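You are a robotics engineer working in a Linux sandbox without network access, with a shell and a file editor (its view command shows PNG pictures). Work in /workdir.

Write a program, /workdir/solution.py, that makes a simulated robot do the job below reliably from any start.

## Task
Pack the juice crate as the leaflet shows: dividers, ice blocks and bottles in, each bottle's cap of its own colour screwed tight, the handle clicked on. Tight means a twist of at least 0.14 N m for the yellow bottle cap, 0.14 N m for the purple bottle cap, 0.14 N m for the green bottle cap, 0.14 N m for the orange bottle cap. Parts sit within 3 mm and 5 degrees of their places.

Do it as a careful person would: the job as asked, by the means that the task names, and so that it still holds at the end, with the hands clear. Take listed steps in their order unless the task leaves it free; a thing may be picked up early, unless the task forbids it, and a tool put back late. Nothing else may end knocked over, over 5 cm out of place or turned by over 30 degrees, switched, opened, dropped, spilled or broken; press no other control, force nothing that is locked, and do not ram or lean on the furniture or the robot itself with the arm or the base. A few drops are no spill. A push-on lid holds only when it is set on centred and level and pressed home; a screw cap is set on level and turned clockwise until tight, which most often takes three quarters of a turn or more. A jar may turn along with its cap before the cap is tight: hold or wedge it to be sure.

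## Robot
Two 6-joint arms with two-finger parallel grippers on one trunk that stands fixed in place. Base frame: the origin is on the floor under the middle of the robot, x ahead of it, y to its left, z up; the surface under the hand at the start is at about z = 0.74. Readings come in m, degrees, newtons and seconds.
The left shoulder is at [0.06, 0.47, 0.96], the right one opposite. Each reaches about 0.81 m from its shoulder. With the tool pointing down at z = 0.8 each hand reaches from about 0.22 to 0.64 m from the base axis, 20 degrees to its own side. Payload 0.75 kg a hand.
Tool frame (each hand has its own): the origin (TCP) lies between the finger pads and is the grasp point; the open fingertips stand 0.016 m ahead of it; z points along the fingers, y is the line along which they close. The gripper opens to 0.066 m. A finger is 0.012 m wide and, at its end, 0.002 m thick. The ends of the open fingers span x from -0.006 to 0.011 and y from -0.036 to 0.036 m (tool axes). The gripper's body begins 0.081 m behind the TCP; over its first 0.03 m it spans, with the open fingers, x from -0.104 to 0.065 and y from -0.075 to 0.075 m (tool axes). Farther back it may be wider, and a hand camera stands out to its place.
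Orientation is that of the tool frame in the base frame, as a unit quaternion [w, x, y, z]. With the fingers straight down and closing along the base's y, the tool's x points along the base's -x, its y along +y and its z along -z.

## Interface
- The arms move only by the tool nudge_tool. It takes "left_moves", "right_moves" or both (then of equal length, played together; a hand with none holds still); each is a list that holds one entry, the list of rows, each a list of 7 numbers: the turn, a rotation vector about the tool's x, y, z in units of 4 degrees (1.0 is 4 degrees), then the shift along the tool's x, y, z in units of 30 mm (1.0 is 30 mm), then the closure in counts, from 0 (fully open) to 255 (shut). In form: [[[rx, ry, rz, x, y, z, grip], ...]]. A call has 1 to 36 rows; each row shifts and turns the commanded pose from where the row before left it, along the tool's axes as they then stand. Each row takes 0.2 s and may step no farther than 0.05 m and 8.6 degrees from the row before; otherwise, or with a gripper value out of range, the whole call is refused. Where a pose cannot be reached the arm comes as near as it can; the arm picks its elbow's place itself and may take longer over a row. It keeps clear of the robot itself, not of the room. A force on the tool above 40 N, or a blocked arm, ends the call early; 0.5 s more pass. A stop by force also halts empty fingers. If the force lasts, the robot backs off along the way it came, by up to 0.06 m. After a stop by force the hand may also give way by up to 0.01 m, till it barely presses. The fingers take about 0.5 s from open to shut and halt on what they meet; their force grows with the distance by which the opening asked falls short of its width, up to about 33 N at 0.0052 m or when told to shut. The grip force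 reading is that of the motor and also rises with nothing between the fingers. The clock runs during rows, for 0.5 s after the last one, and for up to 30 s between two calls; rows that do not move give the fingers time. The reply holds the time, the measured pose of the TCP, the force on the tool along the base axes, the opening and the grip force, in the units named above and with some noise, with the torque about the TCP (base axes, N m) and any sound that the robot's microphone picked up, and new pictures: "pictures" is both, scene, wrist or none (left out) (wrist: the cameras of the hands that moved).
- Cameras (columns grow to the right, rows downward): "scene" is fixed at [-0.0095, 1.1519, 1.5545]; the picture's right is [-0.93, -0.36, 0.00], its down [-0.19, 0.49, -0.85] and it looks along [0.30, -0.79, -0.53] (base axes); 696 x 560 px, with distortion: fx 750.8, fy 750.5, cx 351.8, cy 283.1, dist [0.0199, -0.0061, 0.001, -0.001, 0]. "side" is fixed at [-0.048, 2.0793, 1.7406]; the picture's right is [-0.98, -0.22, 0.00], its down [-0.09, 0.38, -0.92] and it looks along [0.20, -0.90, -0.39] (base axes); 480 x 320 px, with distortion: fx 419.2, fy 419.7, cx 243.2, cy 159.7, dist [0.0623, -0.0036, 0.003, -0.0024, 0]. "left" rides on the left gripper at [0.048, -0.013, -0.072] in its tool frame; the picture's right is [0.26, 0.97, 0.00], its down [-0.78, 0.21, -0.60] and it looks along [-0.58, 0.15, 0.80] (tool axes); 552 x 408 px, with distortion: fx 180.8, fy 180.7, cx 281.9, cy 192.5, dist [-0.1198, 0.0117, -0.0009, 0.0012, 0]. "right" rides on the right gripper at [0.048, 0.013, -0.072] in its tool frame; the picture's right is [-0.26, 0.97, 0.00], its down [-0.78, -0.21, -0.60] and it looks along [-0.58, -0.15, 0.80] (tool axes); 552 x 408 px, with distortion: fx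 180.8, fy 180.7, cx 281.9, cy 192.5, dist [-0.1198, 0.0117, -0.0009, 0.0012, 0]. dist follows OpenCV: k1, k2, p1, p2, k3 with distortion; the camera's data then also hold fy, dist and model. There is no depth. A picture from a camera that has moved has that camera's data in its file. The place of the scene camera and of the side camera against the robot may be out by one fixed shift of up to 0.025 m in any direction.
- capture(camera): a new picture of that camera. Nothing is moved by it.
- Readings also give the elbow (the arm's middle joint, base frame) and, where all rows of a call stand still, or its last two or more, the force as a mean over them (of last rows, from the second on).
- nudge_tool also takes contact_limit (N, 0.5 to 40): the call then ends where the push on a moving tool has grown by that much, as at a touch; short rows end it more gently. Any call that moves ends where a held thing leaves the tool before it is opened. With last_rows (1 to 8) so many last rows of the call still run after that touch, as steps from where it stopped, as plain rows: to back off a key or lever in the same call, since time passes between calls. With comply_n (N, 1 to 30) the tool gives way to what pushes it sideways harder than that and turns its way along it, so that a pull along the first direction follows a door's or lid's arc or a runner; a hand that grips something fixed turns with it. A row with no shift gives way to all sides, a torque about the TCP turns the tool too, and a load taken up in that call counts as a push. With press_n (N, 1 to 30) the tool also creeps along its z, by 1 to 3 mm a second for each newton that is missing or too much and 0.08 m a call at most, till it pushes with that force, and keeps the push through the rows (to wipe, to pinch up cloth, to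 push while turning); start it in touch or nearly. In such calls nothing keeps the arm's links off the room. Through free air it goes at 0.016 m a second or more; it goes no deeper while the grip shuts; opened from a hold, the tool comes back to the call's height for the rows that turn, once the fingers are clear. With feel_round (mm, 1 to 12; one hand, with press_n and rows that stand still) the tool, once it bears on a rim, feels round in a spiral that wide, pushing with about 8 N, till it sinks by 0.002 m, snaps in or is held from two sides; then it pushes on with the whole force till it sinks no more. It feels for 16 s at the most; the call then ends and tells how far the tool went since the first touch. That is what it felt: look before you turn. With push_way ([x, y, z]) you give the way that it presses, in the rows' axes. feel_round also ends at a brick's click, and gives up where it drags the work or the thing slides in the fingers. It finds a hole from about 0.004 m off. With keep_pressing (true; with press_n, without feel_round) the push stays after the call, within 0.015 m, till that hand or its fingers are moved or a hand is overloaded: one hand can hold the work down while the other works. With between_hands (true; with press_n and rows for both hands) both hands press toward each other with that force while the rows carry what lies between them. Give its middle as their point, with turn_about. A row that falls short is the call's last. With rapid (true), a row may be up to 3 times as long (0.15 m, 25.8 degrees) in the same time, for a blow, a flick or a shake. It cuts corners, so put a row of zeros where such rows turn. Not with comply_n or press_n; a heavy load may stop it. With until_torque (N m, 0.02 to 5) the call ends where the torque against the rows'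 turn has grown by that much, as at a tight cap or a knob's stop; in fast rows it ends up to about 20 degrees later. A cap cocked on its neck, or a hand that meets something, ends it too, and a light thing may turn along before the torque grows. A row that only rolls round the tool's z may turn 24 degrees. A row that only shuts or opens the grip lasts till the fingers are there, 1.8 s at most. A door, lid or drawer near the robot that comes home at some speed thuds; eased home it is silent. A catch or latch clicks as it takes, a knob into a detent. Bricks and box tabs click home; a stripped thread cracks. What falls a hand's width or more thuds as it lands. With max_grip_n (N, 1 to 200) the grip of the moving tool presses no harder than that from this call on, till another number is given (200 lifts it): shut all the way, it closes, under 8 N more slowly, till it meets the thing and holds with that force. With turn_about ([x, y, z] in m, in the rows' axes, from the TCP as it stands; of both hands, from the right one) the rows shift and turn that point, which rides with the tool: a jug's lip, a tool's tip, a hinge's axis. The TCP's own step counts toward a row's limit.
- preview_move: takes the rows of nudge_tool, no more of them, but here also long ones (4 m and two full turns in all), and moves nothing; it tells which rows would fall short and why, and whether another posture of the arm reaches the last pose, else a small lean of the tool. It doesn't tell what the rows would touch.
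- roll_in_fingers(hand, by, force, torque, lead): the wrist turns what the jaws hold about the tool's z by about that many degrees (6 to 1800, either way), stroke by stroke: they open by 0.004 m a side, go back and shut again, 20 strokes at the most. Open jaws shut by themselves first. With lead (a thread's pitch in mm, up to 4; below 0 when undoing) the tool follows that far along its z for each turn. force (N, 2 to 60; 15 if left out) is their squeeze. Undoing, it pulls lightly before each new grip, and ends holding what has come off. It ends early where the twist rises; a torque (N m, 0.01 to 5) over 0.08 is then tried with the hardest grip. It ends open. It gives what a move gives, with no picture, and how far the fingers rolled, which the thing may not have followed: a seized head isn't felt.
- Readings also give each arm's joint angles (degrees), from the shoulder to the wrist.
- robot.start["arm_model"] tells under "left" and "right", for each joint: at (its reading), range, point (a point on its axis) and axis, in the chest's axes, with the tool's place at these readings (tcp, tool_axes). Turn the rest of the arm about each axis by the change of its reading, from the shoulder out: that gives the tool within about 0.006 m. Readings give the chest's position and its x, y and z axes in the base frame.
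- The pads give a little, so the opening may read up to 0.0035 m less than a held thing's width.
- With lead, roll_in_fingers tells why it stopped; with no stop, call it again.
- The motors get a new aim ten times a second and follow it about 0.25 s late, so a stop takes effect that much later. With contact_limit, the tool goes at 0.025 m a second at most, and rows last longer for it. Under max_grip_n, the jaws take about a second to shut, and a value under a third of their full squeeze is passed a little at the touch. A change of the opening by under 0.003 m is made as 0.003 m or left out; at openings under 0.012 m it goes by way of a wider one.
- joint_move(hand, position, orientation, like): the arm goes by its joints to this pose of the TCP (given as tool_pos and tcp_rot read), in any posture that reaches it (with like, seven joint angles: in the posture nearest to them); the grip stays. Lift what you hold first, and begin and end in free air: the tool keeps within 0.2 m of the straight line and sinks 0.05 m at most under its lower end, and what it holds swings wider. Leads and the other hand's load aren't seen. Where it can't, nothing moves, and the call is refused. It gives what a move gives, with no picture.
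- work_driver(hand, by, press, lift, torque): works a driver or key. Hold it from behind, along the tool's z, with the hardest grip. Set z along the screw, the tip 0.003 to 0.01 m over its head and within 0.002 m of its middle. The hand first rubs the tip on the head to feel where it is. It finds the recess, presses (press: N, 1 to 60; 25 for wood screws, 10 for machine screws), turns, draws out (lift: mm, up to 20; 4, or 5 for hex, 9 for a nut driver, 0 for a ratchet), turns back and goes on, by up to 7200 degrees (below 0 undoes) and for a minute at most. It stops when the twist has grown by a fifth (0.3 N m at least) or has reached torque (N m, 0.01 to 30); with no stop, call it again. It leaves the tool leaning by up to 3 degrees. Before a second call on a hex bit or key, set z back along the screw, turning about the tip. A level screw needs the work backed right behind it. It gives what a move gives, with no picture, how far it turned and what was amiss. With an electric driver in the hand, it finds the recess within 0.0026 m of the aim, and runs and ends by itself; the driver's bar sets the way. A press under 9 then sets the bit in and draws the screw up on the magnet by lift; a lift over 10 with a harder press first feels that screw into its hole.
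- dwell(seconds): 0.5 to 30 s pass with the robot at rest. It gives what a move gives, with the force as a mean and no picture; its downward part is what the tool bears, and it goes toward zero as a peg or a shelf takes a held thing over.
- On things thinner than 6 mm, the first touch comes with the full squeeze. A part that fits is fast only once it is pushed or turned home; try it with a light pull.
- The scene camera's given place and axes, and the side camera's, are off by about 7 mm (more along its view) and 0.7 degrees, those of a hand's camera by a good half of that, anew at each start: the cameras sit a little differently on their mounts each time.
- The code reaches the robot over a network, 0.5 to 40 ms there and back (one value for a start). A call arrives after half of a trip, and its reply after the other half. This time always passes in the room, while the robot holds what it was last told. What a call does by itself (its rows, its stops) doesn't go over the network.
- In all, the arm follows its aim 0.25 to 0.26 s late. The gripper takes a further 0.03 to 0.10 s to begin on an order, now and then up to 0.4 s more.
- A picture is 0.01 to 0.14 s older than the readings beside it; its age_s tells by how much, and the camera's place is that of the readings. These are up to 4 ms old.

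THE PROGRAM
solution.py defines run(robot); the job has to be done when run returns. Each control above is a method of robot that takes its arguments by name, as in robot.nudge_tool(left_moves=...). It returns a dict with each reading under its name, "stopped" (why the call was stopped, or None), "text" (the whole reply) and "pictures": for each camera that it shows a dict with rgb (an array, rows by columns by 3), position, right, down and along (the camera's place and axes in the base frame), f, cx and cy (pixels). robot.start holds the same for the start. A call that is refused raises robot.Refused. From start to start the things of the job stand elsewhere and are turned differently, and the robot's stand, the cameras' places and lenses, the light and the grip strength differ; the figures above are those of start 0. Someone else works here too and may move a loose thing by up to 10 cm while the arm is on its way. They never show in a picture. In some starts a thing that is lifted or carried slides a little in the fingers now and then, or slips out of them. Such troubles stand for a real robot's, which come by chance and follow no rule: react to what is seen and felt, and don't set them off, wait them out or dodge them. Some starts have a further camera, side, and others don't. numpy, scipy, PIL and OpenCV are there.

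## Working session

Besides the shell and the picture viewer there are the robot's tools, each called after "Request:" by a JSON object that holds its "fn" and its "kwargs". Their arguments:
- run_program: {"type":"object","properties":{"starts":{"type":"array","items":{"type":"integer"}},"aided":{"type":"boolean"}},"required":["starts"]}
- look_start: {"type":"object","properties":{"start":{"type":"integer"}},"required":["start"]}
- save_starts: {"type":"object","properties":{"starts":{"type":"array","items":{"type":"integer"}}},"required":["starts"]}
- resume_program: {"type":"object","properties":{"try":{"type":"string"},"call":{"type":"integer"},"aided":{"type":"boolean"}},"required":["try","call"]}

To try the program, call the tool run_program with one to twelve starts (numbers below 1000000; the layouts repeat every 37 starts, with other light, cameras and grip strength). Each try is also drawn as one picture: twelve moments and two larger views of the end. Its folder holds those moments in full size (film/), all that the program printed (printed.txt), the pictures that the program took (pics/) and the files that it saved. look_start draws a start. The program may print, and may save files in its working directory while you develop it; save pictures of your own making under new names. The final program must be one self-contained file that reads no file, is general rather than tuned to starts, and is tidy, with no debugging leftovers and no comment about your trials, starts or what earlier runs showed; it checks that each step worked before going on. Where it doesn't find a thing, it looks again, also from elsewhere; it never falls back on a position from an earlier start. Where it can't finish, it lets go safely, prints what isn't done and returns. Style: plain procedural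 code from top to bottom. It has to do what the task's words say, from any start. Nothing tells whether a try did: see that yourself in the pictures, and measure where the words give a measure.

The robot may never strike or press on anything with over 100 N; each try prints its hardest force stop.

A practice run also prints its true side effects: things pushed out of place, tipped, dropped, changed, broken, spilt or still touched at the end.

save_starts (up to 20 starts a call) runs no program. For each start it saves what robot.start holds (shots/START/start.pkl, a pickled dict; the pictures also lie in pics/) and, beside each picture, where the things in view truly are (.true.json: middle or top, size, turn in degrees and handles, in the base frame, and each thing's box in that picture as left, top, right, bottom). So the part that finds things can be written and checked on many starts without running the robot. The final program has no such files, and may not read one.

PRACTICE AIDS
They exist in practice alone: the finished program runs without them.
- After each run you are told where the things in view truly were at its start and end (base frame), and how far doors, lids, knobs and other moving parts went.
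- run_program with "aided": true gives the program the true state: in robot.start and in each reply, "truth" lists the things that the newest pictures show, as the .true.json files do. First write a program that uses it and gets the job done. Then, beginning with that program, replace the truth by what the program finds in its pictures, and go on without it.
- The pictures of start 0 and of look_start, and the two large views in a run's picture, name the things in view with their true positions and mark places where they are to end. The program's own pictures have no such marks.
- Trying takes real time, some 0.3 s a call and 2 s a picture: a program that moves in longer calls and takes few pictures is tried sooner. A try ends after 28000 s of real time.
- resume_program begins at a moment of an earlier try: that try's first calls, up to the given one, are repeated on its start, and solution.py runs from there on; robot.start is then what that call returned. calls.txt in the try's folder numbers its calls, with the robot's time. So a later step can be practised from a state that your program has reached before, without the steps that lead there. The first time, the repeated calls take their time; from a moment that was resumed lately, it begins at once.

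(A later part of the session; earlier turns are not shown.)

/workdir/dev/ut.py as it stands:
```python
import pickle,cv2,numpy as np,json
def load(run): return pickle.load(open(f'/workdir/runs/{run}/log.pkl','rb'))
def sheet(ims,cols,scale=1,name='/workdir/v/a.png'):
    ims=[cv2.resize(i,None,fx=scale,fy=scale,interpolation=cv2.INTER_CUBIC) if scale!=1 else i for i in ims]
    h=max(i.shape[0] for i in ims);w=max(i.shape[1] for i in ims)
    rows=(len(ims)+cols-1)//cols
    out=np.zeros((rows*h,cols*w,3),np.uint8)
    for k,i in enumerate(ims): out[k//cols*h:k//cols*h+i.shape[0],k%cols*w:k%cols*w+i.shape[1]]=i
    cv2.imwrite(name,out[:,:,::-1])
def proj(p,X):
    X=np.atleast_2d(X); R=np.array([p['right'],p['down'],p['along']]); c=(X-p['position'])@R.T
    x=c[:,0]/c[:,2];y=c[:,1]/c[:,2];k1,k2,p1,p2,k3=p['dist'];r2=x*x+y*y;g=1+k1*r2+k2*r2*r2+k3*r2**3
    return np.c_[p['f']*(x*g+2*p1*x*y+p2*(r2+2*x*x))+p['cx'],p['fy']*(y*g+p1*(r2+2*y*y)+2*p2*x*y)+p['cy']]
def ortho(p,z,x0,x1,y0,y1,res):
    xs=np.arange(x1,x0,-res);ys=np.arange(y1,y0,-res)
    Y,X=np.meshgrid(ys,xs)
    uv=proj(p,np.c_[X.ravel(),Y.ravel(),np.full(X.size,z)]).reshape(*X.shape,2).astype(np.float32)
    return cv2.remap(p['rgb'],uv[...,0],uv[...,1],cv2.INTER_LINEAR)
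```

```bash
cd /workdir/dev; cat src/50_plan.py
```

```text
# ---------------------------------------------------------------- keeping clear

STAND_CORNER = (0.19, 0.85)    # the x of the front and the z of the top of the robot's stand


def lattice(xs, ys, zs):
    return np.stack(np.meshgrid(xs, ys, zs), -1).reshape(-1, 3) * 1e-3


HAND_BODY = np.vstack([lattice((-34, 0, 34), np.linspace(-78, 78, 9), [-67]),
                       lattice((48, 68), (-30, 0, 30), (-63, -95)),
                       lattice((-55, -82, -110), (-34, 0, 34), (-85, -150)),
                       lattice((-42, 42), (-42, 42), (-160, -240))])


def hand_points(opening):
    """Points all over a hand, in the tool's frame."""
    points = [HAND_BODY]
    for z in (16, 8, 0, -9, -18, -27, -36, -45, -55):
        back, front, inner, outer = [np.interp(z, (-55, -36, 16), ends)
                                     for ends in ((-27, -21, -1.5), (26, 18, 8), (7, 5, 0), (26, 25, 2))]
        ys = opening * 500 + np.linspace(inner, outer, 2 + (z < -10))
        points.append(lattice((back, (back + front) / 2, front), np.r_[-ys, ys], [z]))
    return np.vstack(points)


def block_gaps(thing, points):
    """For each of a thing's upright blocks, how far points lie beside it and over it."""
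    frame, blocks = upright(thing['pose'], thing['pose'][2, 3]), np.array(thing['blocks']) * 1e-3
    if tilt_of(thing['pose']) > 20:
        body = apply(thing['pose'], outline(thing))
        middle, size, yaw = cv2.minAreaRect(body[:, :2].astype(np.float32))
        frame, blocks = standing(*middle, yaw, 0), [(0, 0, size[0] / 2, size[1] / 2, 0, body[:, 2].max())]
    local = apply(inverse(frame), points)
    for x, y, half_length, half_width, radius, top in blocks:
        along = np.abs(local[..., 0] - x) - half_length + radius
        across = np.abs(local[..., 1] - y) - half_width + radius
        aside = np.hypot(np.maximum(along, 0), np.maximum(across, 0)) + np.minimum(np.maximum(along, across), 0)
        yield aside - radius, local[..., 2] - top


def gap_to(thing, points):
    """How far each set of points stays from a thing."""
    return np.min([np.maximum(aside, over).min(-1) for aside, over in block_gaps(thing, points)], 0)


def stand_gap(points):
    """How far each set of points stays from the robot's stand."""
    return np.max(points[..., ::2] - STAND_CORNER, -1).min(-1)


def leaflet_gap(points):
    """How far each set of points stays from the space behind the parts, where the leaflet may lean."""
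    depth = np.interp(points[..., 1], GRID[0, :, 1], WORLD['depth'])
    return (depth + 0.45 * (points[..., 2] - TABLE) - points[..., 0]).min(-1)


def inland(points):
    """How far each set of points stays inside the part of the table that is known to be there."""
    right, left = WORLD['sides']
    return np.min([points[..., 0] - WORLD['edge'] - 0.02, points[..., 1] - right, left - points[..., 1]], 0).min(-1)


def obstacles(without=None):
    """The things that stand about, but for one and all that rides on it."""
    return [thing for thing in known() if 'joints' not in lineage(thing)[-1] and not rides_on(thing, without)]


def zone(where):
    """A patch of the table that a hand will need."""
    return dict(kind='zone', pose=standing(*where[:2, 3], 0), blocks=[(0, 0, 85, 85, 85, 100)])


def can_set_aside(thing):
    return thing['parent'] is None and thing['kind'] not in ('crate', 'rack')


def caps_beside(thing, where):
    """Caps that would lie so close to the crate at a pose that they could not be taken once it is full."""
    return [cap for cap in obstacles(thing) if thing['kind'] == 'crate' and cap['kind'] == 'cap' and not is_lost(cap)
            and gap_to(dict(thing, pose=where), cap['pose'][None, :3, 3]) < 0.06]


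def top_of(thing):
    return apply(thing['pose'], thing['shape']['points'])[:, 2].max()


def crowding(points, things):
    """The cost of having sets of points among things, and for each set the things that would have to go first."""
    cost = (4 * ramp(leaflet_gap(points), 0, -0.02) + 2 * ramp(stand_gap(points), 0.02, 0)
            + np.where((leaflet_gap(points) < -0.035) | (stand_gap(points) < -0.002), np.inf, 0))
    blockers = [[] for _ in points]
    for thing in things:
        gap = gap_to(thing, points) - 0.004 * (thing['kind'] == 'crate')
        if can_set_aside(thing):
            cost += 1.5 * ramp(gap, 0.02, 0.005) + 4 * (gap < 0.005)
            for i in np.flatnonzero(gap < 0.005):
                blockers[i].append(thing)
        else:
            cost += ramp(gap, 0.008, 0.001) + np.where(gap < 0.001, np.inf, 0)
    return cost, blockers


def failure(tool, reason):
    """Trouble at a tool pose, which later plans are to keep away from."""
    WORLD['failures'].append(tool)
    return Trouble(reason)


def within_reach(hand, tools):
    """Tool poses, drawn in toward the shoulder as far as the arm needs."""
    tools = np.array(tools)
    wrists = tools[:, :3, 3] - HAND_LENGTH * tools[:, :3, 2] - hand['shoulder']
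    allowed = np.sqrt(np.maximum(0.596 ** 2 - wrists[:, 2] ** 2, 0.01))
    excess = np.maximum(np.linalg.norm(wrists[:, :2], axis=1) - allowed, 0)
    tools[:, :2, 3] -= unit(wrists[:, :2]) * excess[:, None]
    return tools


def lifted_clear(tools, points, margin):
    """Tool poses, each raised till the hand's points pass over the table and the things by a margin."""
    swept = carried(tools, points)
    lifts = [(margin - over - 2 * np.maximum(aside - margin, 0)).max(1)
             for thing in obstacles() for aside, over in block_gaps(thing, swept)]
    lifts = np.max([*lifts, TABLE + 0.025 - swept[..., 2].min(1), np.zeros(len(tools))], 0)
    return [raised(tool, lifts[max(i - 1, 0):i + 2].max()) for i, tool in enumerate(tools)]


def drop_risk(load):
    """How much harm a slip would do at each step of a way: from high up, on to a thing, or off the table."""
    height = load[..., 2].min(1) - TABLE
    beside = np.min([aside.min(1) for thing in obstacles() for aside, _ in block_gaps(thing, load)], 0)
    return 2 * height + 0.5 * ramp(beside, 0.03, 0) + (0.1 + 3 * height) * ramp(inland(load), 0.07, -0.02)


def courses(hand, goal):
    """Ways to a tool pose, with their costs: turning either way round, bowed aside with a load, or with each joint
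    turning evenly, which always leads there but tilts the tool on the way."""
    start = hand['pose']
    sideways = np.cross(goal[:3, 3] - start[:3, 3], UP)
    for spins, bow in product((0, -1, 1), (0, -0.15, 0.15, -0.35, 0.35) if hand['held'] else (0,)):
        course = np.array([start] + line(start, goal, 0.02, spins))
        course[:, :3, 3] += bow * np.outer(np.sin(np.linspace(0, np.pi, len(course))), sideways)
        if np.abs(np.diff(arm_joints(hand, within_reach(hand, course))[:, 5])).max() < 180:
            yield course, 0
    ends = arm_joints(hand, np.array([start, goal]))
    yield np.array([joint_frames(hand, joints)[-1] for joints in np.linspace(*ends, 30)]), 30


def route(hand, goal):
    """A way to a tool pose that keeps well clear. What the hand holds goes low, and round things if it can."""
    start, held = hand['pose'], hand['held']
    load = apply(held['local'], outline(held)) if held else np.zeros((0, 3))
    points = np.vstack([hand_points(max(hand['width'], hand['opening'])), load])
    now = np.clip(arm_joints(hand, start), LOWEST, HIGHEST)
    best, best_cost = None, np.inf
    for (course, cost), margin in product(courses(hand, goal), (0.028, 0.06)):
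        if held:
            course[:, 2, 3] = min(start[2, 3], goal[2, 3])
        stops = [start, *lifted_clear(course, points, margin), goal]
        tools = [tool for before, after in zip(stops, stops[1:]) if max(apart(before, after)) > 1e-3
                 for tool in line(before, after, 0.025)]
        tools = within_reach(hand, tools or [goal])
        joints = np.vstack([now, arm_joints(hand, tools)])
        if np.any((joints < LOWEST - 6) | (joints > HIGHEST + 6)) or np.abs(np.diff(joints, axis=0)).max() > 50:
            continue
        swept = carried(tools, points)
        gaps = np.min([*(gap_to(thing, swept) for thing in obstacles()), stand_gap(swept) + 0.015], 0)
        cost += np.sum(0.05 + ramp(gaps, 0.028, 0) ** 2 + 30 * ramp(gaps, 0.006, -0.01)
                       + ramp(leaflet_gap(swept), 0.01, -0.03) + (drop_risk(carried(tools, load)) if held else 0))
        if cost < best_cost:
            best, best_cost = tools, cost
    if best is None:
        raise failure(goal, 'the %s arm finds no way' % hand['name'])
    return list(best)


# ---------------------------------------------------------------- choosing how to take a thing

PAD = np.array([0.003, 0, 0.0095])
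HOVER = 0.045
ALL_ROUND, LENGTHWISE, CROSSWISE = range(0, 360, 15), (0, 180), (90, 270)

# For each kind: where the pads may take it (mm), the headings of the tool, the width there (mm), and a cost.
HOLDS = dict(
    crate=[((x, y, 54), LENGTHWISE, 10, abs(x) / 60) for x in (-62, -45, -12, 0, 12, 45, 62) for y in (-59.6, 59.6)]
    + [((x, y, 54), CROSSWISE, 10, 1.5) for x in (-88.2, 88.2) for y in (-34, 34)]
    + [((x, 0, 57), LENGTHWISE, 27.6, 1.5) for x in (-108, 108)],
    short=[((x, 0, 49), LENGTHWISE, 5.1, abs(x) / 20) for x in (-26, -12, 12, 26)],
    long=[((x, 0, 49), LENGTHWISE, 5.1, abs(x) / 20) for x in (-10, 0, 10)],
    ice=[((0, 0, 80), LENGTHWISE + CROSSWISE, 47, 0)],
    bottle=[((0, 0, 114), ALL_ROUND, 32, 0), ((0, 0, 75), LENGTHWISE + CROSSWISE, 48, 3)],
    cap=[((0, 0, 10.5), ALL_ROUND, 39.2, 0)],
    handle=[((x, 0, 117), LENGTHWISE, 21.6, abs(x) / 10) for x in (-15, 0, 15)]
    + [((x, 0, 65), CROSSWISE, 19.6, 8) for x in (-104, 104)])


def holds_of(thing):
    """The ways to take a thing: the tool's pose in the thing's frame, the width between the pads, and a cost."""
    tilts = {tilt: (tilt / 30) ** 2 for tilt in (0, 10, 20, 30, 38, 45, 51)}
    if has_fallen(thing):
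        tilts = {side * tilt: 0 for side in (-1, 1) for tilt in (0, 20, 39, 45, 51, 70, 90)}
    end = upended(thing) if tilt_of(thing['pose']) > 135 else np.eye(4)
    holds = [dict(tool=end @ pose(np.array(point) * 1e-3, pointing(heading, tilt)) @ pose(-PAD), width=width * 1e-3,
                  cost=cost + tilts[tilt] + 6 * (has_fallen(thing) and headings is ALL_ROUND))
             for point, headings, width, cost in HOLDS[thing['kind']] for heading in headings for tilt in tilts]
    points = open_hands([hold['tool'] for hold in holds], holds, 0.008)
    inside = [np.all(points @ solid['normals'].T < solid['offsets'] + 0.001, -1).any(1)
              for solid in thing['shape']['solids']]
    return [hold for hold, meets in zip(holds, np.any(inside, 0)) if not meets]


def open_hands(tools, holds, room):
    """The points of a hand at each of these holds, with its fingers open by room a side."""
    hands = {width: hand_points(min(width + 2 * room, OPENING)) for width in {hold['width'] for hold in holds}}
    return np.array([apply(tool, hands[hold['width']]) for tool, hold in zip(tools, holds)])


def hand_cost(tools, holds, room, things):
    """The cost of a hand at each of these holds, and what is in its way. It shuns poses at which it has failed."""
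    points = open_hands(tools, holds, room)
    cost, blockers = crowding(points, things)
    for failed in WORLD['failures']:
        distances = np.linalg.norm(carried(tools, HAND_BODY) - apply(failed, HAND_BODY), axis=2).max(1)
        cost += 3 * ramp(distances, 0.12, 0.04)
    return cost + np.where(points[..., 2].min(1) < TABLE + 0.0015, np.inf, 0), blockers


def headroom(thing, target):
    """How far over its target a thing clears all that stands near."""
    body = apply(target, outline(thing)) * (1, 1, 0)
    tops = [top_of(other) for other in obstacles(thing) if gap_to(other, body) < 0.03]
    return max(max(tops, default=0) + 0.015 - target[2, 3], 0.03)


def best_plan(thing, targets, costs=None, start=None):
    """The best hand, hold and target for bringing a thing to one of the targets, or None."""
    holds = holds_of(thing)
    tools = np.array([hold['tool'] for hold in holds])
    picks = (thing['pose'] if start is None else start) @ tools
    taking, in_way = hand_cost(picks, holds, 0.008, obstacles(thing) if start is None else [])
    taking += [hold['cost'] for hold in holds]
    best = dict(cost=np.inf)
    for target, extra in zip(targets, np.zeros(len(targets)) if costs is None else costs):
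        places, rise = target @ tools, headroom(thing, target)
        for hand in HANDS.values():
            cost = (taking + extra + effort(hand, picks) + effort(hand, places)
                    + (effort(hand, raised(picks, HOVER)) + effort(hand, raised(places, rise))) / 4)
            chosen = np.flatnonzero(cost < best['cost'])
            if len(chosen):
                leaving, beside = hand_cost(places[chosen], [holds[i] for i in chosen], 0.004, obstacles(thing))
                i = np.argmin(cost[chosen] + leaving)
                if cost[chosen[i]] + leaving[i] < best['cost']:
                    best = dict(cost=cost[chosen[i]] + leaving[i], hand=hand, hold=holds[chosen[i]], target=target,
                                blockers=in_way[chosen[i]] + beside[i])
    return best if 'hand' in best else None


def best_target(hand, targets, costs=0):
    """The best of the targets for what a hand holds, as it holds it."""
    tools = np.array(targets).reshape(-1, 4, 4) @ inverse(hand['held']['local'])
    crowded, blockers = crowding(carried(tools, hand_points(hand['width'] + 0.008)), obstacles())
    costs = costs + effort(hand, tools) + crowded + [np.inf if things else 0 for things in blockers]
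    if not np.isfinite(costs).any():
        raise Trouble('there is no place for the %s' % hand['held']['name'])
    return targets[costs.argmin()]


def free_spots(thing, avoid=(), stance=np.eye(4)):
    """Poses on the table where a thing stands, or has another stance, free and within easy reach, with their costs."""
    plan = GRID[::3, ::3].reshape(-1, 2)
    plan = plan[(inland(plan[:, None]) > 0) & (plan[:, 0] < 0.58)]
    shoulders = np.array([hand['shoulder'][:2] for hand in HANDS.values()])
    distances = np.linalg.norm(plan[:, None] - shoulders, axis=2)
    body = np.unique(np.round(apply(stance, outline(thing)) * (100, 100, 0)) / 100, axis=0)
    rack = THINGS['rack']
    vacated = [] if rack['home'] is None else [dict(rack, pose=rack['home'])]
    things = [*obstacles(thing), *vacated, *avoid]
    spots, costs = [], []
    for yaw in yaw_of(thing['pose']) + np.arange(0, 360 if tilt_of(thing['pose']) > 8 else thing['period'], 30):
        points = apply(standing(0, 0, yaw), body) + np.c_[plan, np.zeros(len(plan))][:, None]
        gap = np.min([gap_to(other, points) - 0.04 * (other['kind'] == 'crate') for other in things], 0)
        common = (3 * ramp(gap, 0.07, 0.02) + np.where(gap < 0.015, np.inf, 0)
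                  + 3 * np.linalg.norm(plan - thing['pose'][:2, 3], axis=1) + 1.5 * ramp(inland(points), 0.06, 0)
                  + np.where((inland(points) < 0) | (leaflet_gap(points) < 0.02), np.inf, 0))
        for distance in distances.T:
            cost = common + 3 * ramp(distance, 0.45, 0.6) + 3 * ramp(distance, 0.3, 0.2)
            for _ in range(3):
                i = cost.argmin()
                if np.isfinite(cost[i]):
                    spots.append(standing(*plan[i], yaw) @ stance)
                    costs.append(cost[i])
                cost[np.linalg.norm(plan - plan[i], axis=1) < 0.07] = np.inf
    return spots, costs


def righting_costs(thing, spots):
    """How awkward it is to take a thing that lies at each of the spots aslant, so that it can be stood up."""
    holds = [hold for hold in holds_of(dict(thing, pose=spots[0])) if abs(tilt_of(hold['tool']) - 135) < 10]
    tools = np.array([hold['tool'] for hold in holds])
    return [np.min(hand_cost(spot @ tools, holds, 0.008, obstacles(thing))[0]
                   + [effort(hand, spot @ tools) for hand in HANDS.values()]) for spot in spots]


def aside_plan(thing, avoid):
    """The best plan for standing a thing on a free spot. If it lies so that no hand can stand it up, the plan is to
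    lay it down where one can. A cap that is upside down is so stood on its rim."""
    plan = best_plan(thing, *free_spots(thing, avoid))
    if plan or tilt_of(thing['pose']) < 80:
        return plan
    middle = apply(thing['pose'], outline(thing)).mean(0)
    stance, rolls = inverse(standing(*middle[:2], 0)) @ thing['pose'], [0]
    if thing['kind'] == 'cap' and tilt_of(thing['pose']) > 135:
        stance, rolls = pose((0, 0, 0.0196), turn(ACROSS, 90)), range(0, 360, 45)
    spots, costs = free_spots(thing, avoid, stance)
    if not spots:
        return None
    targets = [spot @ standing(0, 0, roll, 0) for spot in spots for roll in rolls]
    return best_plan(thing, targets, np.repeat(np.add(costs, righting_costs(thing, spots)), len(rolls)))


def zones_of(thing, plan):
    """The patches of the table that the hand will need for a plan."""
    return [zone(where @ plan['hold']['tool'] @ pose((0, 0, -back)))
            for where in (thing['pose'], plan['target']) for back in (0, 0.12)]


def slide_path(start, end):
    """Poses of a thing that slides over the table. It is well under way before it turns."""
    yaw = wrap(yaw_of(end) - yaw_of(start))
    shares = np.linspace(0, 1, 3 + int(max(apart(start, end)[0] / 0.015, abs(yaw) / 4)))
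    return np.array([standing(*(start + share * (end - start))[:2, 3], yaw_of(start) + yaw * ramp(share, 0.2, 1))
                     for share in shares])


def best_slide(thing, part, targets, costs):
    """The best hand, hold on a part of it, and target for sliding a thing over the table, or None."""
    holds = holds_of(part)
    tools = inverse(thing['pose']) @ part['pose'] @ np.array([hold['tool'] for hold in holds])
    own = [other for other in known() if rides_on(other, thing) and other is not part]
    taking, in_way = hand_cost(thing['pose'] @ tools, holds, 0.008, obstacles(thing) + own)
    taking += [hold['cost'] for hold in holds]
    body, best = outline(thing), dict(cost=np.inf)
    for i in np.argsort(costs):
        if costs[i] >= best['cost']:
            break
        path = slide_path(thing['pose'], targets[i])
        swept = carried(path[1:], body).reshape(1, -1, 3)
        sweeping, touched = crowding(swept, obstacles(thing))
        for hand in HANDS.values():
            cost = (costs[i] + sweeping + taking + effort(hand, path[:, None] @ tools).max(0)
                    + effort(hand, raised(path[[0, -1], None] @ tools, HOVER)).sum(0) / 4)
            for k in np.argsort(cost)[:6]:
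                if cost[k] < best['cost']:
                    points = carried(path @ tools[k], hand_points(holds[k]['width'] + 0.008))
                    passing, beside = crowding(points.reshape(1, -1, 3), obstacles(thing))
                    if cost[k] + passing[0] < best['cost']:
                        best = dict(cost=cost[k] + passing[0], hand=hand, hold=holds[k], target=targets[i],
                                    blockers=in_way[k] + touched[0] + beside[0])
    return best if 'hand' in best else None
```

```bash
cd /workdir/dev; cat src/60_moves.py src/80_run.py
```

```text
# ---------------------------------------------------------------- looking while at work

SLIDING = spread((0, 2, 0), (1.5, 0, 1.5))
IN_HAND = SLIDING + spread((0.6, 0, 0.8), (0, 0.3, 0))


def observe(hand, reply=None, subject=None):
    """Take in a picture, and look in it for whatever is no longer where it was. The subject is measured afresh."""
    reply = reply or nudge(hand, rest(1), True)
    subject = subject and lineage(subject)[-1]
    if subject:
        loosen(subject, TUMBLED / 9 if has_fallen(subject) else LOOSE)
    view = view_of(hand, reply)
    covariance, errors = WORLD['covariance'].copy(), [other['errors'].copy() for other in HANDS.values()]
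    places = [thing['local'] for thing in THINGS.values()]
    measure(view)
    gone = [thing for thing in loose_parts() if not is_lost(thing)
            and (missed(thing) or thing is subject and thing['expected'] > 12 and not seen(thing))]
    if gone:
        note('gone', [(thing['name'], '%.2f %.2f %.0f' % (thing['support'], thing['filled'], thing['expected'])) for thing in gone])
        WORLD['covariance'] = covariance
        for other, earlier in zip(HANDS.values(), errors):
            other['errors'] = earlier
        for thing, place in zip(THINGS.values(), places):
            thing.update(local=place, lost=thing['lost'] or any(thing is other for other in gone))
        refresh()
        view = view_of(hand, reply)
        measure(view)
    for thing in loose_parts():
        if is_lost(thing) and detect(thing, [view]):
            measure(view)
            widen_depth(thing)
    if hand['held'] and not other_hand(hand)['watching']:
        recheck_hold(hand, view)
    return view


def in_hand(hand, covariance, where):
    """How a thing at a pose may shift and turn, for a covariance about the pads."""
    return respread(covariance, inverse(hand['pose'] @ pose(PAD)) @ where)


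def recheck_hold(hand, view):
    """See whether what a hand holds has slid down in the fingers or, seen from the side, has swung between the pads."""
    thing, pads = hand['held'], hand['pose'] @ pose(PAD)
    if view['hand'] is hand:
        drops = (0.002,) if thing['support'] > 0.7 else (0.002, 0.008, 0.015)
        starts = [raised(thing['pose'], -drop) for drop in drops]
    else:
        starts = [pads @ pose((0, 0, 0), turn(ACROSS, swing)) @ inverse(pads) @ thing['pose'] for swing in (-7, 0, 7)]
    best = second_opinion(thing, view, starts, in_hand(hand, SLIDING * 9, thing['pose']))
    distance, angle = apart(best['pose'], thing['pose'])
    if best['sharpness'] > max(thing['sharpness'] + 0.07, 0.5) and (distance > 0.0015 or angle > 2):
        note('SLID', thing['name'], thing['sharpness'], best['sharpness'], twist_of(inverse(thing['pose']) @ best['pose']) * ([57.3] * 3 + [1e3] * 3))
        thing['local'] = inverse(hand['pose']) @ best['pose']
        loosen(thing, in_hand(hand, SLIDING, thing['pose']))
        refresh()
        measure(view)


def other_hand(hand):
    return next(other for other in HANDS.values() if other is not hand)


def post_watch(hand, target):
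    """Bring the other hand's camera to where it sees from the side what a hand will hold at a pose."""
    watcher, thing = other_hand(hand), hand['held']
    body = apply(target, outline(thing))
    middle = (body.mean(0) + body[np.linalg.norm(body - watcher['shoulder'], axis=1).argmin()]) / 2
    middle[2] = max(target[2, 3] - 0.02, TABLE + 0.05)
    tools = np.array([pose(middle, pointing(heading, tilt)) @ pose((-0.045, 0, -distance))
                      for heading in ALL_ROUND for tilt in (45, 55, 65) for distance in (0.12, 0.15, 0.18)])
    points = carried(tools, hand_points(OPENING))
    busy = np.vstack([body, apply(hand['pose'], hand_points(OPENING)), apply(tool_for(thing, target), HAND_BODY)])
    gaps = np.min([*(gap_to(other, points) for other in obstacles()), leaflet_gap(points) + 0.04,
                   stand_gap(points), points[..., 0].min(1) - 0.07,
                   [np.linalg.norm(some[:, None] - busy, axis=2).min() - 0.03 for some in points]], 0)
    costs = (effort(watcher, tools) + np.where(gaps < 0.025, np.inf, 0)
             + 10 * np.linalg.norm(tools[:, :3, 3] - middle, axis=1)
             + 6 * (1 - np.abs(tools[:, :3, 2] @ hand['pose'][:3, 1]))
             + 20 * np.maximum(hand['side'] * (carried(tools, HAND_BODY)[..., 1].mean(1) - middle[1]) + 0.08, 0))
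    for i in np.flatnonzero(np.isfinite(costs)):
        eye = apply(tools[i], watcher['mount'][:3, 3])
        costs[i] += 12 * np.mean(cast(eye, body[::3], obstacles())[0] < 1)
    note('watch', costs.min(), tools[costs.argmin()][:3, 3] * 1e3, tools[costs.argmin()][:3, 2])
    if np.isfinite(costs.min()):
        watcher['opening'] = OPENING
        travel(watcher, tools[costs.argmin()])
        watcher['watching'] = True


def observe_held(hand, reply=None):
    """Look at what a hand holds. If the other hand is watching, it tells how the thing has slid between the pads."""
    observe(hand, reply)
    if other_hand(hand)['watching']:
        loosen(hand['held'], in_hand(hand, SLIDING * 2, hand['held']['pose']))
        view = observe(other_hand(hand))
        if hand['held']['kind'] == 'bottle':
            recheck_hold(hand, view)


def look_for(thing):
    """Look for a thing that is lost, first from near where it was."""
    places = [(hand, lookout(hand, *place)) for hand in HANDS.values() if not hand['held'] for place in LOOKOUTS]
    if thing['pose'] is not None:
        places.sort(key=lambda place: np.linalg.norm(apply(place[1], (-0.05, 0, 0.25)) - thing['pose'][:3, 3]))
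    views = []
    for hand, tool in places:
        if not is_lost(thing):
            return
        clear_the_way(hand)
        views.append(observe(hand, travel(hand, tool, True)))
    if is_lost(thing) and detect(thing, views):
        widen_depth(thing)


def search(thing):
    look_for(lineage(thing)[-1])
    if is_lost(thing):
        raise Trouble('the %s is nowhere to be seen' % thing['name'])


# ---------------------------------------------------------------- taking and leaving things

def move(hand, tools, picture=False, **options):
    """Follow poses, and notice if what the hand holds slips out."""
    reply = follow(hand, tools, picture, 1, **options)
    check_hold(hand)
    return reply


def check_hold(hand):
    thing = hand['held']
    if thing and hand['width'] < hand['held_width'] - max(0.003, hand['held_width'] / 5):
        lose(thing)
        hand.update(held=None, load=0)
        note('SLIPPED', thing['name'], hand['pose'][:3, 3] * 1e3)
        raise Trouble('the %s has slipped out' % thing['name'])


def travel(hand, goal, picture=False):
    hand['watching'] = False
    reply = move(hand, route(hand, goal), picture)
    if reply['stopped']:
        note(reply['stopped'])
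        raise Trouble('the %s arm was stopped on its way' % hand['name'])
    return reply


def rise(hand, height, picture=False):
    return move(hand, within_reach(hand, line(hand['pose'], raised(hand['pose'], height), 0.012)), picture)


def clear_the_way(hand):
    """Take the other hand to its own side."""
    other = other_hand(hand)
    home = lookout(other, *LOOKOUTS[-1])
    if apart(other['pose'], home)[0] > 0.05:
        travel(other, home)


def reach_for(hand, thing, hold):
    """Bring the open fingers round a thing, once two pictures agree on where it is."""
    clear_the_way(hand)
    hand['opening'] = min(hold['width'] + 0.018, OPENING)
    planned, root = thing['pose'], lineage(thing)[-1]
    view = observe(hand, travel(hand, raised(planned @ hold['tool'], HOVER), True), thing)
    if not is_lost(thing):
        recheck_turn(thing, view)
    for _ in range(3):
        before = thing['pose']
        distance, angle = apart(planned, before)
        angle = tilt_of(inverse(planned) @ before) if thing['kind'] == 'cap' else angle
        note('reach', thing['name'], hand['name'], 'support', thing['support'], thing['expected'], 'off', distance * 1e3, angle)
        if is_lost(thing) or distance > 0.02 or angle > 12:
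            raise Trouble('the %s is not where it was' % thing['name'])
        height = top_of(thing) + 0.01 - (before @ hold['tool'])[2, 3] + FINGERTIP
        above = raised(before @ hold['tool'], min(height, HOVER))
        observe(hand, move(hand, line(hand['pose'], above, 0.01), True), thing)
        if seen(thing) and apart(before, thing['pose'])[0] < 0.003:
            break
    else:
        lose(thing if seen(root) else root)
        raise failure(before @ hold['tool'], 'the %s cannot be made out' % thing['name'])
    goal = thing['pose'] @ hold['tool']
    settle(hand, pose((*goal[:2, 3], hand['pose'][2, 3]), goal[:3, :3]), 0.003, 2)
    for height in (0.01, 0.0015):
        reply = move(hand, line(hand['pose'], raised(goal, height), 0.008), contact_limit=20)
        if reply['stopped']:
            raise failure(goal, 'the fingers have met something beside the %s' % thing['name'])
    note('down', twist_of(inverse(goal) @ hand['pose'])[3:] * 1e3)
    settle(hand, goal, 0.0015, 3)
    if apart(hand['pose'], goal)[0] > 0.006:
        raise failure(goal, 'the fingers do not come round the %s' % thing['name'])


def grip(hand, thing, hold):
    """Shut the fingers on a thing, and give the thing's pose as the pads have squared it."""
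    set_grip(hand, 0)
    note('grip', hand['width'] * 1e3, twist_of(inverse(thing['pose'] @ hold['tool']) @ hand['pose'])[3:] * 1e3)
    if not -0.0045 < hand['width'] - hold['width'] < 0.003 or hand['width'] < 0.0015:
        set_grip(hand, min(hold['width'] + 0.018, OPENING))
        raise failure(hand['pose'], 'the fingers have missed the %s' % thing['name'])
    hand['held_width'] = hand['width']
    off = twist_of(inverse(thing['pose'] @ hold['tool']) @ hand['pose']) * (0, 1, 0, 1, 0, 1)
    return hand['pose'] @ inverse(hold['tool'] @ twisted(off))


def take(hand, thing, hold):
    """Pick a thing up and see how it sits in the fingers."""
    reach_for(hand, thing, hold)
    where = grip(hand, thing, hold)
    covariance = in_hand(hand, IN_HAND, where) + spread((0, 0, 3 * (thing['kind'] == 'bottle')), 0)
    put(thing, where, hand, covariance, in_hand(hand, SLIDING / 4, where) + covariance / 50)
    hand.update(held=thing, load=thing['mass'])
    observe(hand, rise(hand, 0.03, True))
    note('lifted', thing['support'], thing['expected'], twist_of(hold['tool'] @ thing['local']) * ([57.3] * 3 + [1e3] * 3))


def tool_for(thing, where):
    """The tool pose that has a held thing at a pose."""
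    return where @ inverse(thing['local'])


def draw_back(hand, thing):
    """Lift the open hand off a thing. If the picture shows it caught on a finger, set it back and open wider."""
    low = hand['pose']
    for _ in range(3):
        reply = rise(hand, HOVER, True)
        view = view_of(hand, reply)
        resting, caught = (second_opinion(thing, view, [shift @ thing['pose']], spread(3, 3))['sharpness']
                           for shift in (np.eye(4), hand['pose'] @ inverse(low)))
        if caught < resting + 0.25:
            return reply
        note('CAUGHT', thing['name'], resting, caught)
        move(hand, line(hand['pose'], low, 0.005), contact_limit=12)
        set_grip(hand, min(hand['opening'] + 0.009, OPENING))
    raise Trouble('the %s clings to the fingers' % thing['name'])


def let_go(hand, where, parent, covariance, wander=RESTING):
    """Open the fingers, leave the held thing at a pose, draw back and look."""
    thing = hand['held']
    hand.update(held=None, load=0)
    set_grip(hand, min(hand['held_width'] + 0.009, OPENING))
    put(thing, where, parent, covariance, wander)
    if thing['kind'] == 'handle' and not parent and tilt_of(hand['pose']) < 150:
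        move(hand, line(hand['pose'], hand['pose'] @ pose((0, 0, -HOVER)), 0.012))
    return observe(hand, draw_back(hand, thing))


def put_down(hand, target):
    thing = hand['held']
    observe(hand, travel(hand, raised(tool_for(thing, target), 0.025), True))
    move(hand, line(hand['pose'], raised(tool_for(thing, target), -0.002), 0.005), contact_limit=12)
    note('put down', thing['name'], (thing['pose'][:3, 3] - target[:3, 3]) * 1e3, tilt_of(thing['pose']))
    if tilt_of(target) < 8:
        let_go(hand, upright(thing['pose']), None, LOOSE)
    else:
        let_go(hand, thing['pose'], None, TUMBLED / 4)


def set_aside(thing, avoid=(), depth=0):
    """Stand a thing on a free spot that is within easy reach."""
    for _ in range(6):
        search(thing)
        plan = aside_plan(thing, avoid)
        if plan is None or depth > 2:
            break
        note('aside', thing['name'], plan['hand']['name'], plan['cost'], plan['target'][:2, 3], [b['name'] for b in plan['blockers']])
        if plan['blockers']:
            set_aside(plan['blockers'][0], [*avoid, *zones_of(thing, plan)], depth + 1)
            continue
        take(plan['hand'], thing, plan['hold'])
        put_down(plan['hand'], plan['target'])
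        if not has_fallen(thing):
            return
    raise Trouble('there is no way to set the %s aside' % thing['name'])


def slide(thing, part, targets, costs, staying=()):
    """Draw a thing over the table, by a part of it, to the best of the targets. What is in its way is set aside
    first, but for the things named as staying."""
    for _ in range(8):
        plan = best_slide(thing, part, targets, costs)
        if plan is None:
            break
        hand, target = plan['hand'], plan['target']
        note('slide', thing['name'], hand['name'], plan['cost'], target[:2, 3], yaw_of(thing['pose']), yaw_of(target), [b['name'] for b in plan['blockers']])
        blockers = [other for other in plan['blockers'] + caps_beside(thing, target) if other['name'] not in staying]
        if blockers:
            targets, costs = [target], [0]
            path = slide_path(thing['pose'], target)[::-2]
            tool = inverse(thing['pose']) @ part['pose'] @ plan['hold']['tool']
            set_aside(blockers[0], [dict(thing, pose=step) for step in path] + [zone(step @ tool) for step in path])
            continue
        reach_for(hand, part, plan['hold'])
        if thing['home'] is None:
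            thing['home'] = thing['pose']
        tool = inverse(grip(hand, part, plan['hold']) @ inverse(part['pose']) @ thing['pose']) @ hand['pose']
        move(hand, list(raised(slide_path(thing['pose'], target)[1:] @ tool, 0.001)))
        put(thing, upright(hand['pose'] @ inverse(tool)), None, LOOSE * 4)
        set_grip(hand, plan['hold']['width'] + 0.012)
        observe(hand, rise(hand, HOVER, True))
        note('slid', (thing['pose'][:2, 3] - target[:2, 3]) * 1e3, wrap(yaw_of(thing['pose']) - yaw_of(target)), thing['support'])
        return
    raise Trouble('there is no way to move the %s' % thing['name'])


# ---------------------------------------------------------------- from start to end

def back_off(hand):
    """Open fingers that hold nothing loose, and lift the hand from among the things."""
    if not hand['held'] and hand['opening'] == 0:
        set_grip(hand, min(hand['width'] + 0.009, OPENING))
    if hand['pose'][2, 3] < TABLE + 0.16:
        rise(hand, HOVER)


def put_away(hand):
    """Put what a hand holds back into the rack, or on a free spot of the table."""
    thing, rack = hand['held'], THINGS['rack']
    clear_the_way(hand)
    if 'slot' not in thing:
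        return put_down(hand, best_target(hand, *free_spots(thing)))
    search(rack)
    target = best_target(hand, [rack['pose'] @ thing['slot'] @ standing(0, 0, yaw, 0) for yaw in (0, 180)])
    seat = inverse(rack['pose']) @ target
    observe(hand, travel(hand, raised(tool_for(thing, target), headroom(thing, target)), True), rack)
    lower_in(hand, rack, seat)
    move(hand, [hand['pose']])
    let_go(hand, rack['pose'] @ seat, rack, IN_RACK, IN_RACK / 25)


def free_hands():
    for hand in HANDS.values():
        back_off(hand)
        if hand['held']:
            put_away(hand)


def persist(step, *arguments):
    """Do a step, with the crate at hand and no cap close beside it. Where it goes wrong, free the hands, look again,
    and begin it anew."""
    crate, reason, WORLD['failures'] = THINGS['crate'], None, []
    for attempt in range(6):
        try:
            if attempt:
                free_hands()
            for thing in loose_parts():
                look_for(thing)
            search(crate)
            if attempt:
                draw_crate_off(crate)
            bring_crate_near(crate)
            for cap in caps_beside(crate, crate['pose']):
                set_aside(cap)
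            return step(*arguments)
        except (Trouble, WORLD['robot'].Refused) as trouble:
            note('TROUBLE', trouble)
            reason = trouble
    raise Trouble(reason)


def withdraw():
    """Leave the hands empty and clear, each on its own side."""
    for hand in HANDS.values():
        try:
            back_off(hand)
            if hand['held']:
                put_away(hand)
            travel(hand, lookout(hand, *LOOKOUTS[-1]))
        except (Trouble, WORLD['robot'].Refused):
            if hand['held']:
                lowered = raised(hand['pose'], TABLE - hand['held']['pose'][2, 3])
                follow(hand, line(hand['pose'], lowered, 0.005), contact_limit=12)
            set_grip(hand, OPENING)
            follow(hand, line(hand['pose'], raised(hand['pose'], HOVER), 0.012))


def run(robot):
    set_up(robot)
    steps = [('put the %s in' % thing['name'], pack, thing) for thing in THINGS.values()
             if thing['kind'] in ('short', 'long', 'ice', 'bottle')]
    steps.insert(3, ('push the rack back', return_rack, THINGS['rack']))
    steps += [('screw the %s cap tight' % colour, close_bottle, colour) for colour in JUICES]
    steps += [('set the %s bottle straight' % colour, check_bottle, colour) for colour in JUICES]
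    steps.append(('click the handle on', click_on, THINGS['handle']))
    try:
        survey()
        while steps:
            note('STEP', steps[0][0]); checkpoint(str(len(WORLD['robot'].log) - 1))
            persist(*steps[0][1:])
            steps.pop(0)
    except Exception as trouble:
        note('STOP', traceback.format_exc()[-1500:])
        print('Stopped, as %s. Not done: %s.' % (trouble, ', '.join(step[0] for step in steps)))
    withdraw()
```

```bash
cd /workdir/runs/031_start28; sed -n 100,170p calls.txt | cut -c1-200
```

```text
100 261.1 s nudge_tool
101 262.0 s nudge_tool
102 263.0 s nudge_tool
103 264.1 s nudge_tool
104 265.4 s nudge_tool
105 271.7 s nudge_tool
106 273.0 s nudge_tool
107 274.3 s nudge_tool
108 275.3 s nudge_tool
109 276.0 s nudge_tool
110 280.8 s nudge_tool
111 282.1 s nudge_tool
112 283.3 s nudge_tool
113 284.8 s nudge_tool
114 290.9 s nudge_tool
115 292.5 s nudge_tool
116 294.0 s nudge_tool
117 295.2 s nudge_tool
118 296.2 s nudge_tool
119 297.1 s nudge_tool
120 298.0 s nudge_tool
121 299.2 s nudge_tool
122 300.5 s nudge_tool
123 306.7 s nudge_tool
124 308.4 s nudge_tool
125 309.3 s nudge_tool
126 310.3 s nudge_tool
127 311.2 s nudge_tool
128 312.1 s nudge_tool
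129 312.9 s nudge_tool
130 317.7 s nudge_tool
131 318.8 s nudge_tool
132 319.8 s nudge_tool
133 321.3 s nudge_tool
134 327.6 s nudge_tool
135 328.9 s nudge_tool
136 331.2 s nudge_tool
137 332.3 s nudge_tool
138 333.2 s nudge_tool
139 334.2 s nudge_tool
140 335.1 s nudge_tool
141 336.2 s nudge_tool
142 337.6 s nudge_tool
143 340.0 s nudge_tool
144 341.3 s nudge_tool
145 342.9 s nudge_tool
146 348.2 s nudge_tool
147 351.6 s nudge_tool
148 354.4 s nudge_tool
149 357.2 s nudge_tool
150 360.9 s nudge_tool
151 364.9 s nudge_tool
152 369.1 s nudge_tool
153 372.5 s nudge_tool
154 376.2 s nudge_tool
155 379.1 s nudge_tool
156 381.7 s nudge_tool
157 385.6 s nudge_tool
158 391.9 s nudge_tool
159 395.3 s nudge_tool
160 397.8 s nudge_tool
161 405.6 s nudge_tool
162 407.7 s nudge_tool
163 415.4 s nudge_tool
164 416.7 s nudge_tool
165 418.9 s nudge_tool
166 420.0 s nudge_tool
167 421.5 s nudge_tool
168 422.8 s nudge_tool
169 427.4 s nudge_tool
170 429.4 s nudge_tool
```

```bash
cd /workdir/dev; ls ../runs/031_start28/pics | tr '\n' ' ' | cut -c1-2500; cat cs.py; cat vw.py; cat t24.py; cat lib.py
```

```text
056_left.json 056_left.png 056_right.json 056_right.png 057_left.json 057_left.png 059_left.json 059_left.png 060_left.json 060_left.png 061_left.json 061_left.png 063_left.json 063_left.png 064_left.json 064_left.png 066_right.json 066_right.png 068_right.json 068_right.png 069_right.json 069_right.png 070_right.json 070_right.png 072_right.json 072_right.png 073_right.json 073_right.png 074_left.json 074_left.png 077_left.json 077_left.png 078_left.json 078_left.png 080_left.json 080_left.png 085_left.json 085_left.png 086_left.json 086_left.png 090_left.json 090_left.png 091_left.json 091_left.png 093_left.json 093_left.png 102_left.json 102_left.png 103_left.json 103_left.png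 104_left.json 104_left.png 112_left.json 112_left.png 113_left.json 113_left.png 120_left.json 120_left.png 121_left.json 121_left.png 124_left.json 124_left.png 126_left.json 126_left.png 127_left.json 127_left.png 133_left.json 133_left.png 135_left.json 135_left.png 139_left.json 139_left.png 140_left.json 140_left.png 144_left.json 144_left.png 145_left.json 145_left.png 146_left.json 146_left.png 154_left.json 154_left.png 155_left.json 155_left.png 162_left.json 162_left.png 163_left.json 163_left.png 166_left.json 166_left.png 167_left.json 167_left.png 168_left.json 168_left.png 176_left.json 176_left.png 177_left.json 177_left.png 180_left.json 180_left.png 182_left.json 182_left.png 183_left.json 183_left.png 184_left.json 184_left.png 185_left.json 185_left.png 186_left.json 186_left.png 187_right.json 187_right.png 189_right.json 189_right.png 190_right.json 190_right.png 191_right.json 191_right.png 192_right.json 192_right.png 193_right.json 193_right.png 196_left.json 196_left.png 198_left.json 198_left.png 200_left.json 200_left.png 202_left.json 202_left.png 206_left.json 206_left.png 207_left.json 207_left.png 210_left.json 210_left.png 211_left.json 211_left.png 214_left.json 214_left.png 215_left.json 215_left.png 216_left.json 216_left.png 217_left.json 217_left.png 218_left.json 218_left.png 219_left.json 219_left.png 220_right.json 220_right.png 222_right.json 222_right.png 223_right.json 223_right.png 224_right.json 224_right.png 225_right.json 225_right.png 226_right.json 226_right.png 228_left.json 228_left.png 230_left.json 230_left.png 
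import sys,cv2,numpy as np,glob
run,lo,hi,scale,cols=sys.argv[1],int(sys.argv[2]),int(sys.argv[3]),float(sys.argv[4]),int(sys.argv[5])
ims=[]
for f in sorted(glob.glob('/workdir/runs/%s/pics/*.png'%run)):
    n=int(f.split('/')[-1].split('_')[0])
    if lo<=n<=hi:
        im=cv2.imread(f); im=np.clip(im*1.5,0,255).astype(np.uint8)
        im=cv2.resize(im[:330,100:480],None,fx=scale,fy=scale,interpolation=cv2.INTER_AREA); cv2.putText(im,f.split('/')[-1][:-4],(4,14),0,0.5,(0,255,255),1); ims.append(im)
while len(ims)%cols: ims.append(ims[0]*0)
cv2.imwrite('/workdir/v/a.png',np.vstack([np.hstack(ims[i:i+cols]) for i in range(0,len(ims),cols)]))
from lib import *
# usage: vw.py run scale cols call[:x0,y0,x1,y1] ...
L=load(sys.argv[1]);ims=[]
for a in sys.argv[4:]:
    raw=a.endswith('r');a=a.rstrip('r');i,*c=a.split(':');ims.append(draw(view_at(L,int(i),match=not raw),float(sys.argv[2]),c and list(map(int,c[0].split(',')))))
sheet(ims,int(sys.argv[3]))
from lib import *
import lib
def state_at(run,ck,i):
    L=load(run)
    h,t,w=pickle.load(open(f'/workdir/runs/{run}/state_{ck}.pkl','rb'));HANDS.update(h);THINGS.update(t);WORLD.update(w,robot=Replay(L))
    st=L[i+1][3]
    for n,h in HANDS.items(): h.update(st['hands'][n]);h['width']=L[i][2][n+'_width'];h['held']=None
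    for n,t in THINGS.items():
        s=st['things'][n];t['pose']=s['pose'];t['lost']=s['lost']
    for n,t in THINGS.items():
        p=st['things'][n]['parent'];t['parent']=HANDS.get(p) or THINGS.get(p);t['local']=inverse(t['parent']['pose'])@t['pose'] if p else t['pose']
        if p in HANDS: HANDS[p]['held']=t
    return L
if __name__=='__main__':
    L=state_at('020_start19',352,365)
    h=HANDS['right'];print(h['joints'],h['pose'][:3,3],LOWEST,HIGHEST)
    cap=THINGS['purple cap'];b=THINGS['purple bottle']
    plan=best_plan(cap,[b['pose']@standing(0,0,y,CAP_SET_ON) for y in range(0,360,30)])
    goal=raised(cap['pose']@plan['hold']['tool'],HOVER);print(arm_joints(h,goal),goal[:3,3])
    for spins in (0,-1,1):
        c=np.array([h['pose']]+line(h['pose'],goal,0.02,spins));print(spins);print(arm_joints(h,within_reach(h,c))[::2])
    L=load('020_start16');print(L[189][2]['right_joint angles'],L[190][2]['right_joint angles'],L[190][2]['right_tool_pos'],L[190][2]['right_force'])
    F=[f for f in pickle.load(open('../runs/020_start16/follows.pkl','rb')) if f['call']==190][0];print(F['goals'][:16],F['end'])
import glob,pickle,json,time,sys
for f in sorted(glob.glob('/workdir/dev/src/[1-8]*.py')): exec(compile(open(f).read(),f,'exec'))
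from ut import sheet
np.set_printoptions(precision=2,suppress=True,linewidth=200)
def load(run):
    L=pickle.load(open(glob.glob(f'/workdir/runs/{run}*/log.pkl')[0] if '/' not in run and not os.path.exists(f'/workdir/runs/{run}/log.pkl') else f'/workdir/runs/{run}/log.pkl','rb'))
    for _,_,r,_ in L:
        for p in (r.get('pictures') or {}).values(): p['rgb']=cv2.imdecode(p['rgb'],1)
    return L
import os
class Replay:
    replay=True;Refused=RuntimeError
    def __init__(s,L): s.L=L;s.start=L[0][2];s.i=0;s.log=[0];s.last=s.start
    def __getattr__(s,name):
        def call(**kw):
            s.i+=1
            if s.i>=len(s.L)-1: raise StopIteration
            s.log.append(0);s.last=s.L[s.i][2];return s.last
        return call
def note(*a): print(WORLD['robot'].i,*[('%.4g'%x if isinstance(x,(float,np.floating)) else x) for x in a])
def note_matches(view, matches): view['matches'] = matches
def force_of(h): return 0
COL={'lemon':'yellow','beetroot':'purple','apple':'green','carrot':'orange'}
def truth_errors(truth):
    out={}
    for t in known():
        k=t['kind'];c=[x for x in truth if 'leaflet' not in x['name'] and (dict(crate='crate',rack='rack',short='short',long='long',ice='ice',handle='handle').get(k,'#') in x['name'] or (k=='cap' and x['name']==t['name'].replace('cap','bottle cap')) or (k=='bottle' and x['name'].endswith('bottle') and COL[x['name'].split()[0]] in t['name']))]
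        if not c: continue
        x=min(c,key=lambda x:np.linalg.norm(t['pose'][:2,3]-x['centre'][:2]))
        out[t['name']]=np.r_[(t['pose'][:2,3]-x['centre'][:2])*1e3,wrap(yaw_of(t['pose'])-x['yaw'],t['period']) if k!='cap' else 0]
    return out
def draw(v,scale=2,crop=None):
    im=cv2.resize(np.clip(v['rgb'],0,255).astype(np.uint8),None,fx=scale,fy=scale,interpolation=cv2.INTER_CUBIC)
    for m in v.get('matches',[]):
        e,pts,_=edge_errors(v,m); px=project(v,pts)[0]
        for p,ee,w,c in zip(px,e,m['weight'],m['counts']):
            col=(255,0,0) if w==0 else ((0,255,255) if c==0 else (0,255,0)) if abs(ee)<0.8 else (255,0,255)
            cv2.circle(im,tuple(int(x) for x in np.round(((p+0.5)*scale-0.5)*4)),3,col,-1,cv2.LINE_AA,2)
    if crop: im=im[int(crop[1]*scale):int(crop[3]*scale),int(crop[0]*scale):int(crop[2]*scale)]
    return im
TRUTHS=pickle.load(open('/workdir/dev/truths.pkl','rb'))
_start=pickle.load(open('/workdir/shots/0/start.pkl','rb'))
def from_truth(k,edge=None):
    class R: start=_start;i=0;log=[0]
    set_up(R);ice=iter(('first ice block','second ice block'));T=TRUTHS[k]
    for x in T:
        n=x['name']
        name='crate' if n=='juice crate' else 'rack' if 'rack' in n else 'handle' if 'handle' in n else next(ice) if n=='ice block' else n.replace(' bottle','') if n.endswith('cap') else COL[n.split()[0]]+' bottle' if n.endswith('bottle') else None
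        if name: put(THINGS[name],standing(*x['centre'][:2],x['yaw']),None,LOOSE)
    if THINGS['rack']['pose'] is None:
        ld=[x for x in T if x['name']=='long divider'][0];sd=[x for x in T if x['name']=='short divider'][0]
        P=standing(*ld['centre'][:2],ld['yaw'])
        if apply(inverse(P),sd['centre'])[1]>0: P=P@standing(0,0,180,0)
        put(THINGS['rack'],P@pose((0,-0.042,0)),None,LOOSE)
    ys=[y for t in known() for y in apply(t['pose'],outline(t))[:,1]];WORLD['sides']=(min(ys+[-.4]),max(ys+[.4]))
    WORLD.update(edge=edge or min(0.3,min(t['pose'][0,3] for t in known())-0.06));[widen_depth(t) for t in known()]
    for h in HANDS.values(): h['joints']=arm_joints(h,lookout(h,*LOOKOUTS[-1]))
    refresh()
def plan_view(scale=400,extra=()):
    im=np.full((int(.65*scale),int(1.4*scale),3),255,np.uint8)
    P=lambda p:np.c_[(0.7-p[:,1])*scale,(0.8-p[:,0])*scale].astype(np.int32)
    C=dict(wood=(170,120,60),teal=(0,150,140),blue=(40,110,220),white=(200,200,200),steel=(90,90,90),green=(60,170,30),yellow=(220,200,0),purple=(140,30,130),orange=(255,120,0))
    cv2.polylines(im,[P(np.c_[WORLD['depth'],GRID[0,:,1]])],False,(200,0,0));cv2.polylines(im,[P(np.array([[WORLD['edge'],-1],[WORLD['edge'],1]]))],False,(0,0,0))
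    for t in list(known())+list(extra):
        for i,s in enumerate(t['shape']['solids']):
            cv2.polylines(im,[cv2.convexHull(P(apply(t['pose'],s['edges'][:,0])))],True,C[s['colour']])
    return im
def view_at(L,i,name=None,match=True):
    """the picture of call i, with the state after it was taken in"""
    set_up(Replay(L));st=L[i+1][3];r=L[i][2];name=name or list(r['pictures'])[0]
    for n,h in HANDS.items(): h.update(st['hands'][n]);h['width']=r[n+'_width']
    for n,t in THINGS.items(): s=st['things'][n];t.update(pose=s['pose'],local=s['pose'],parent=None,lost=False)
    v=view_of(HANDS[name],r);v['matches']=[]
    for t in known() if match else ():
        e=visible_edges(v,t,known())
        if e: v['matches'].append(find_edges(v,t,e,3))
    return v
```

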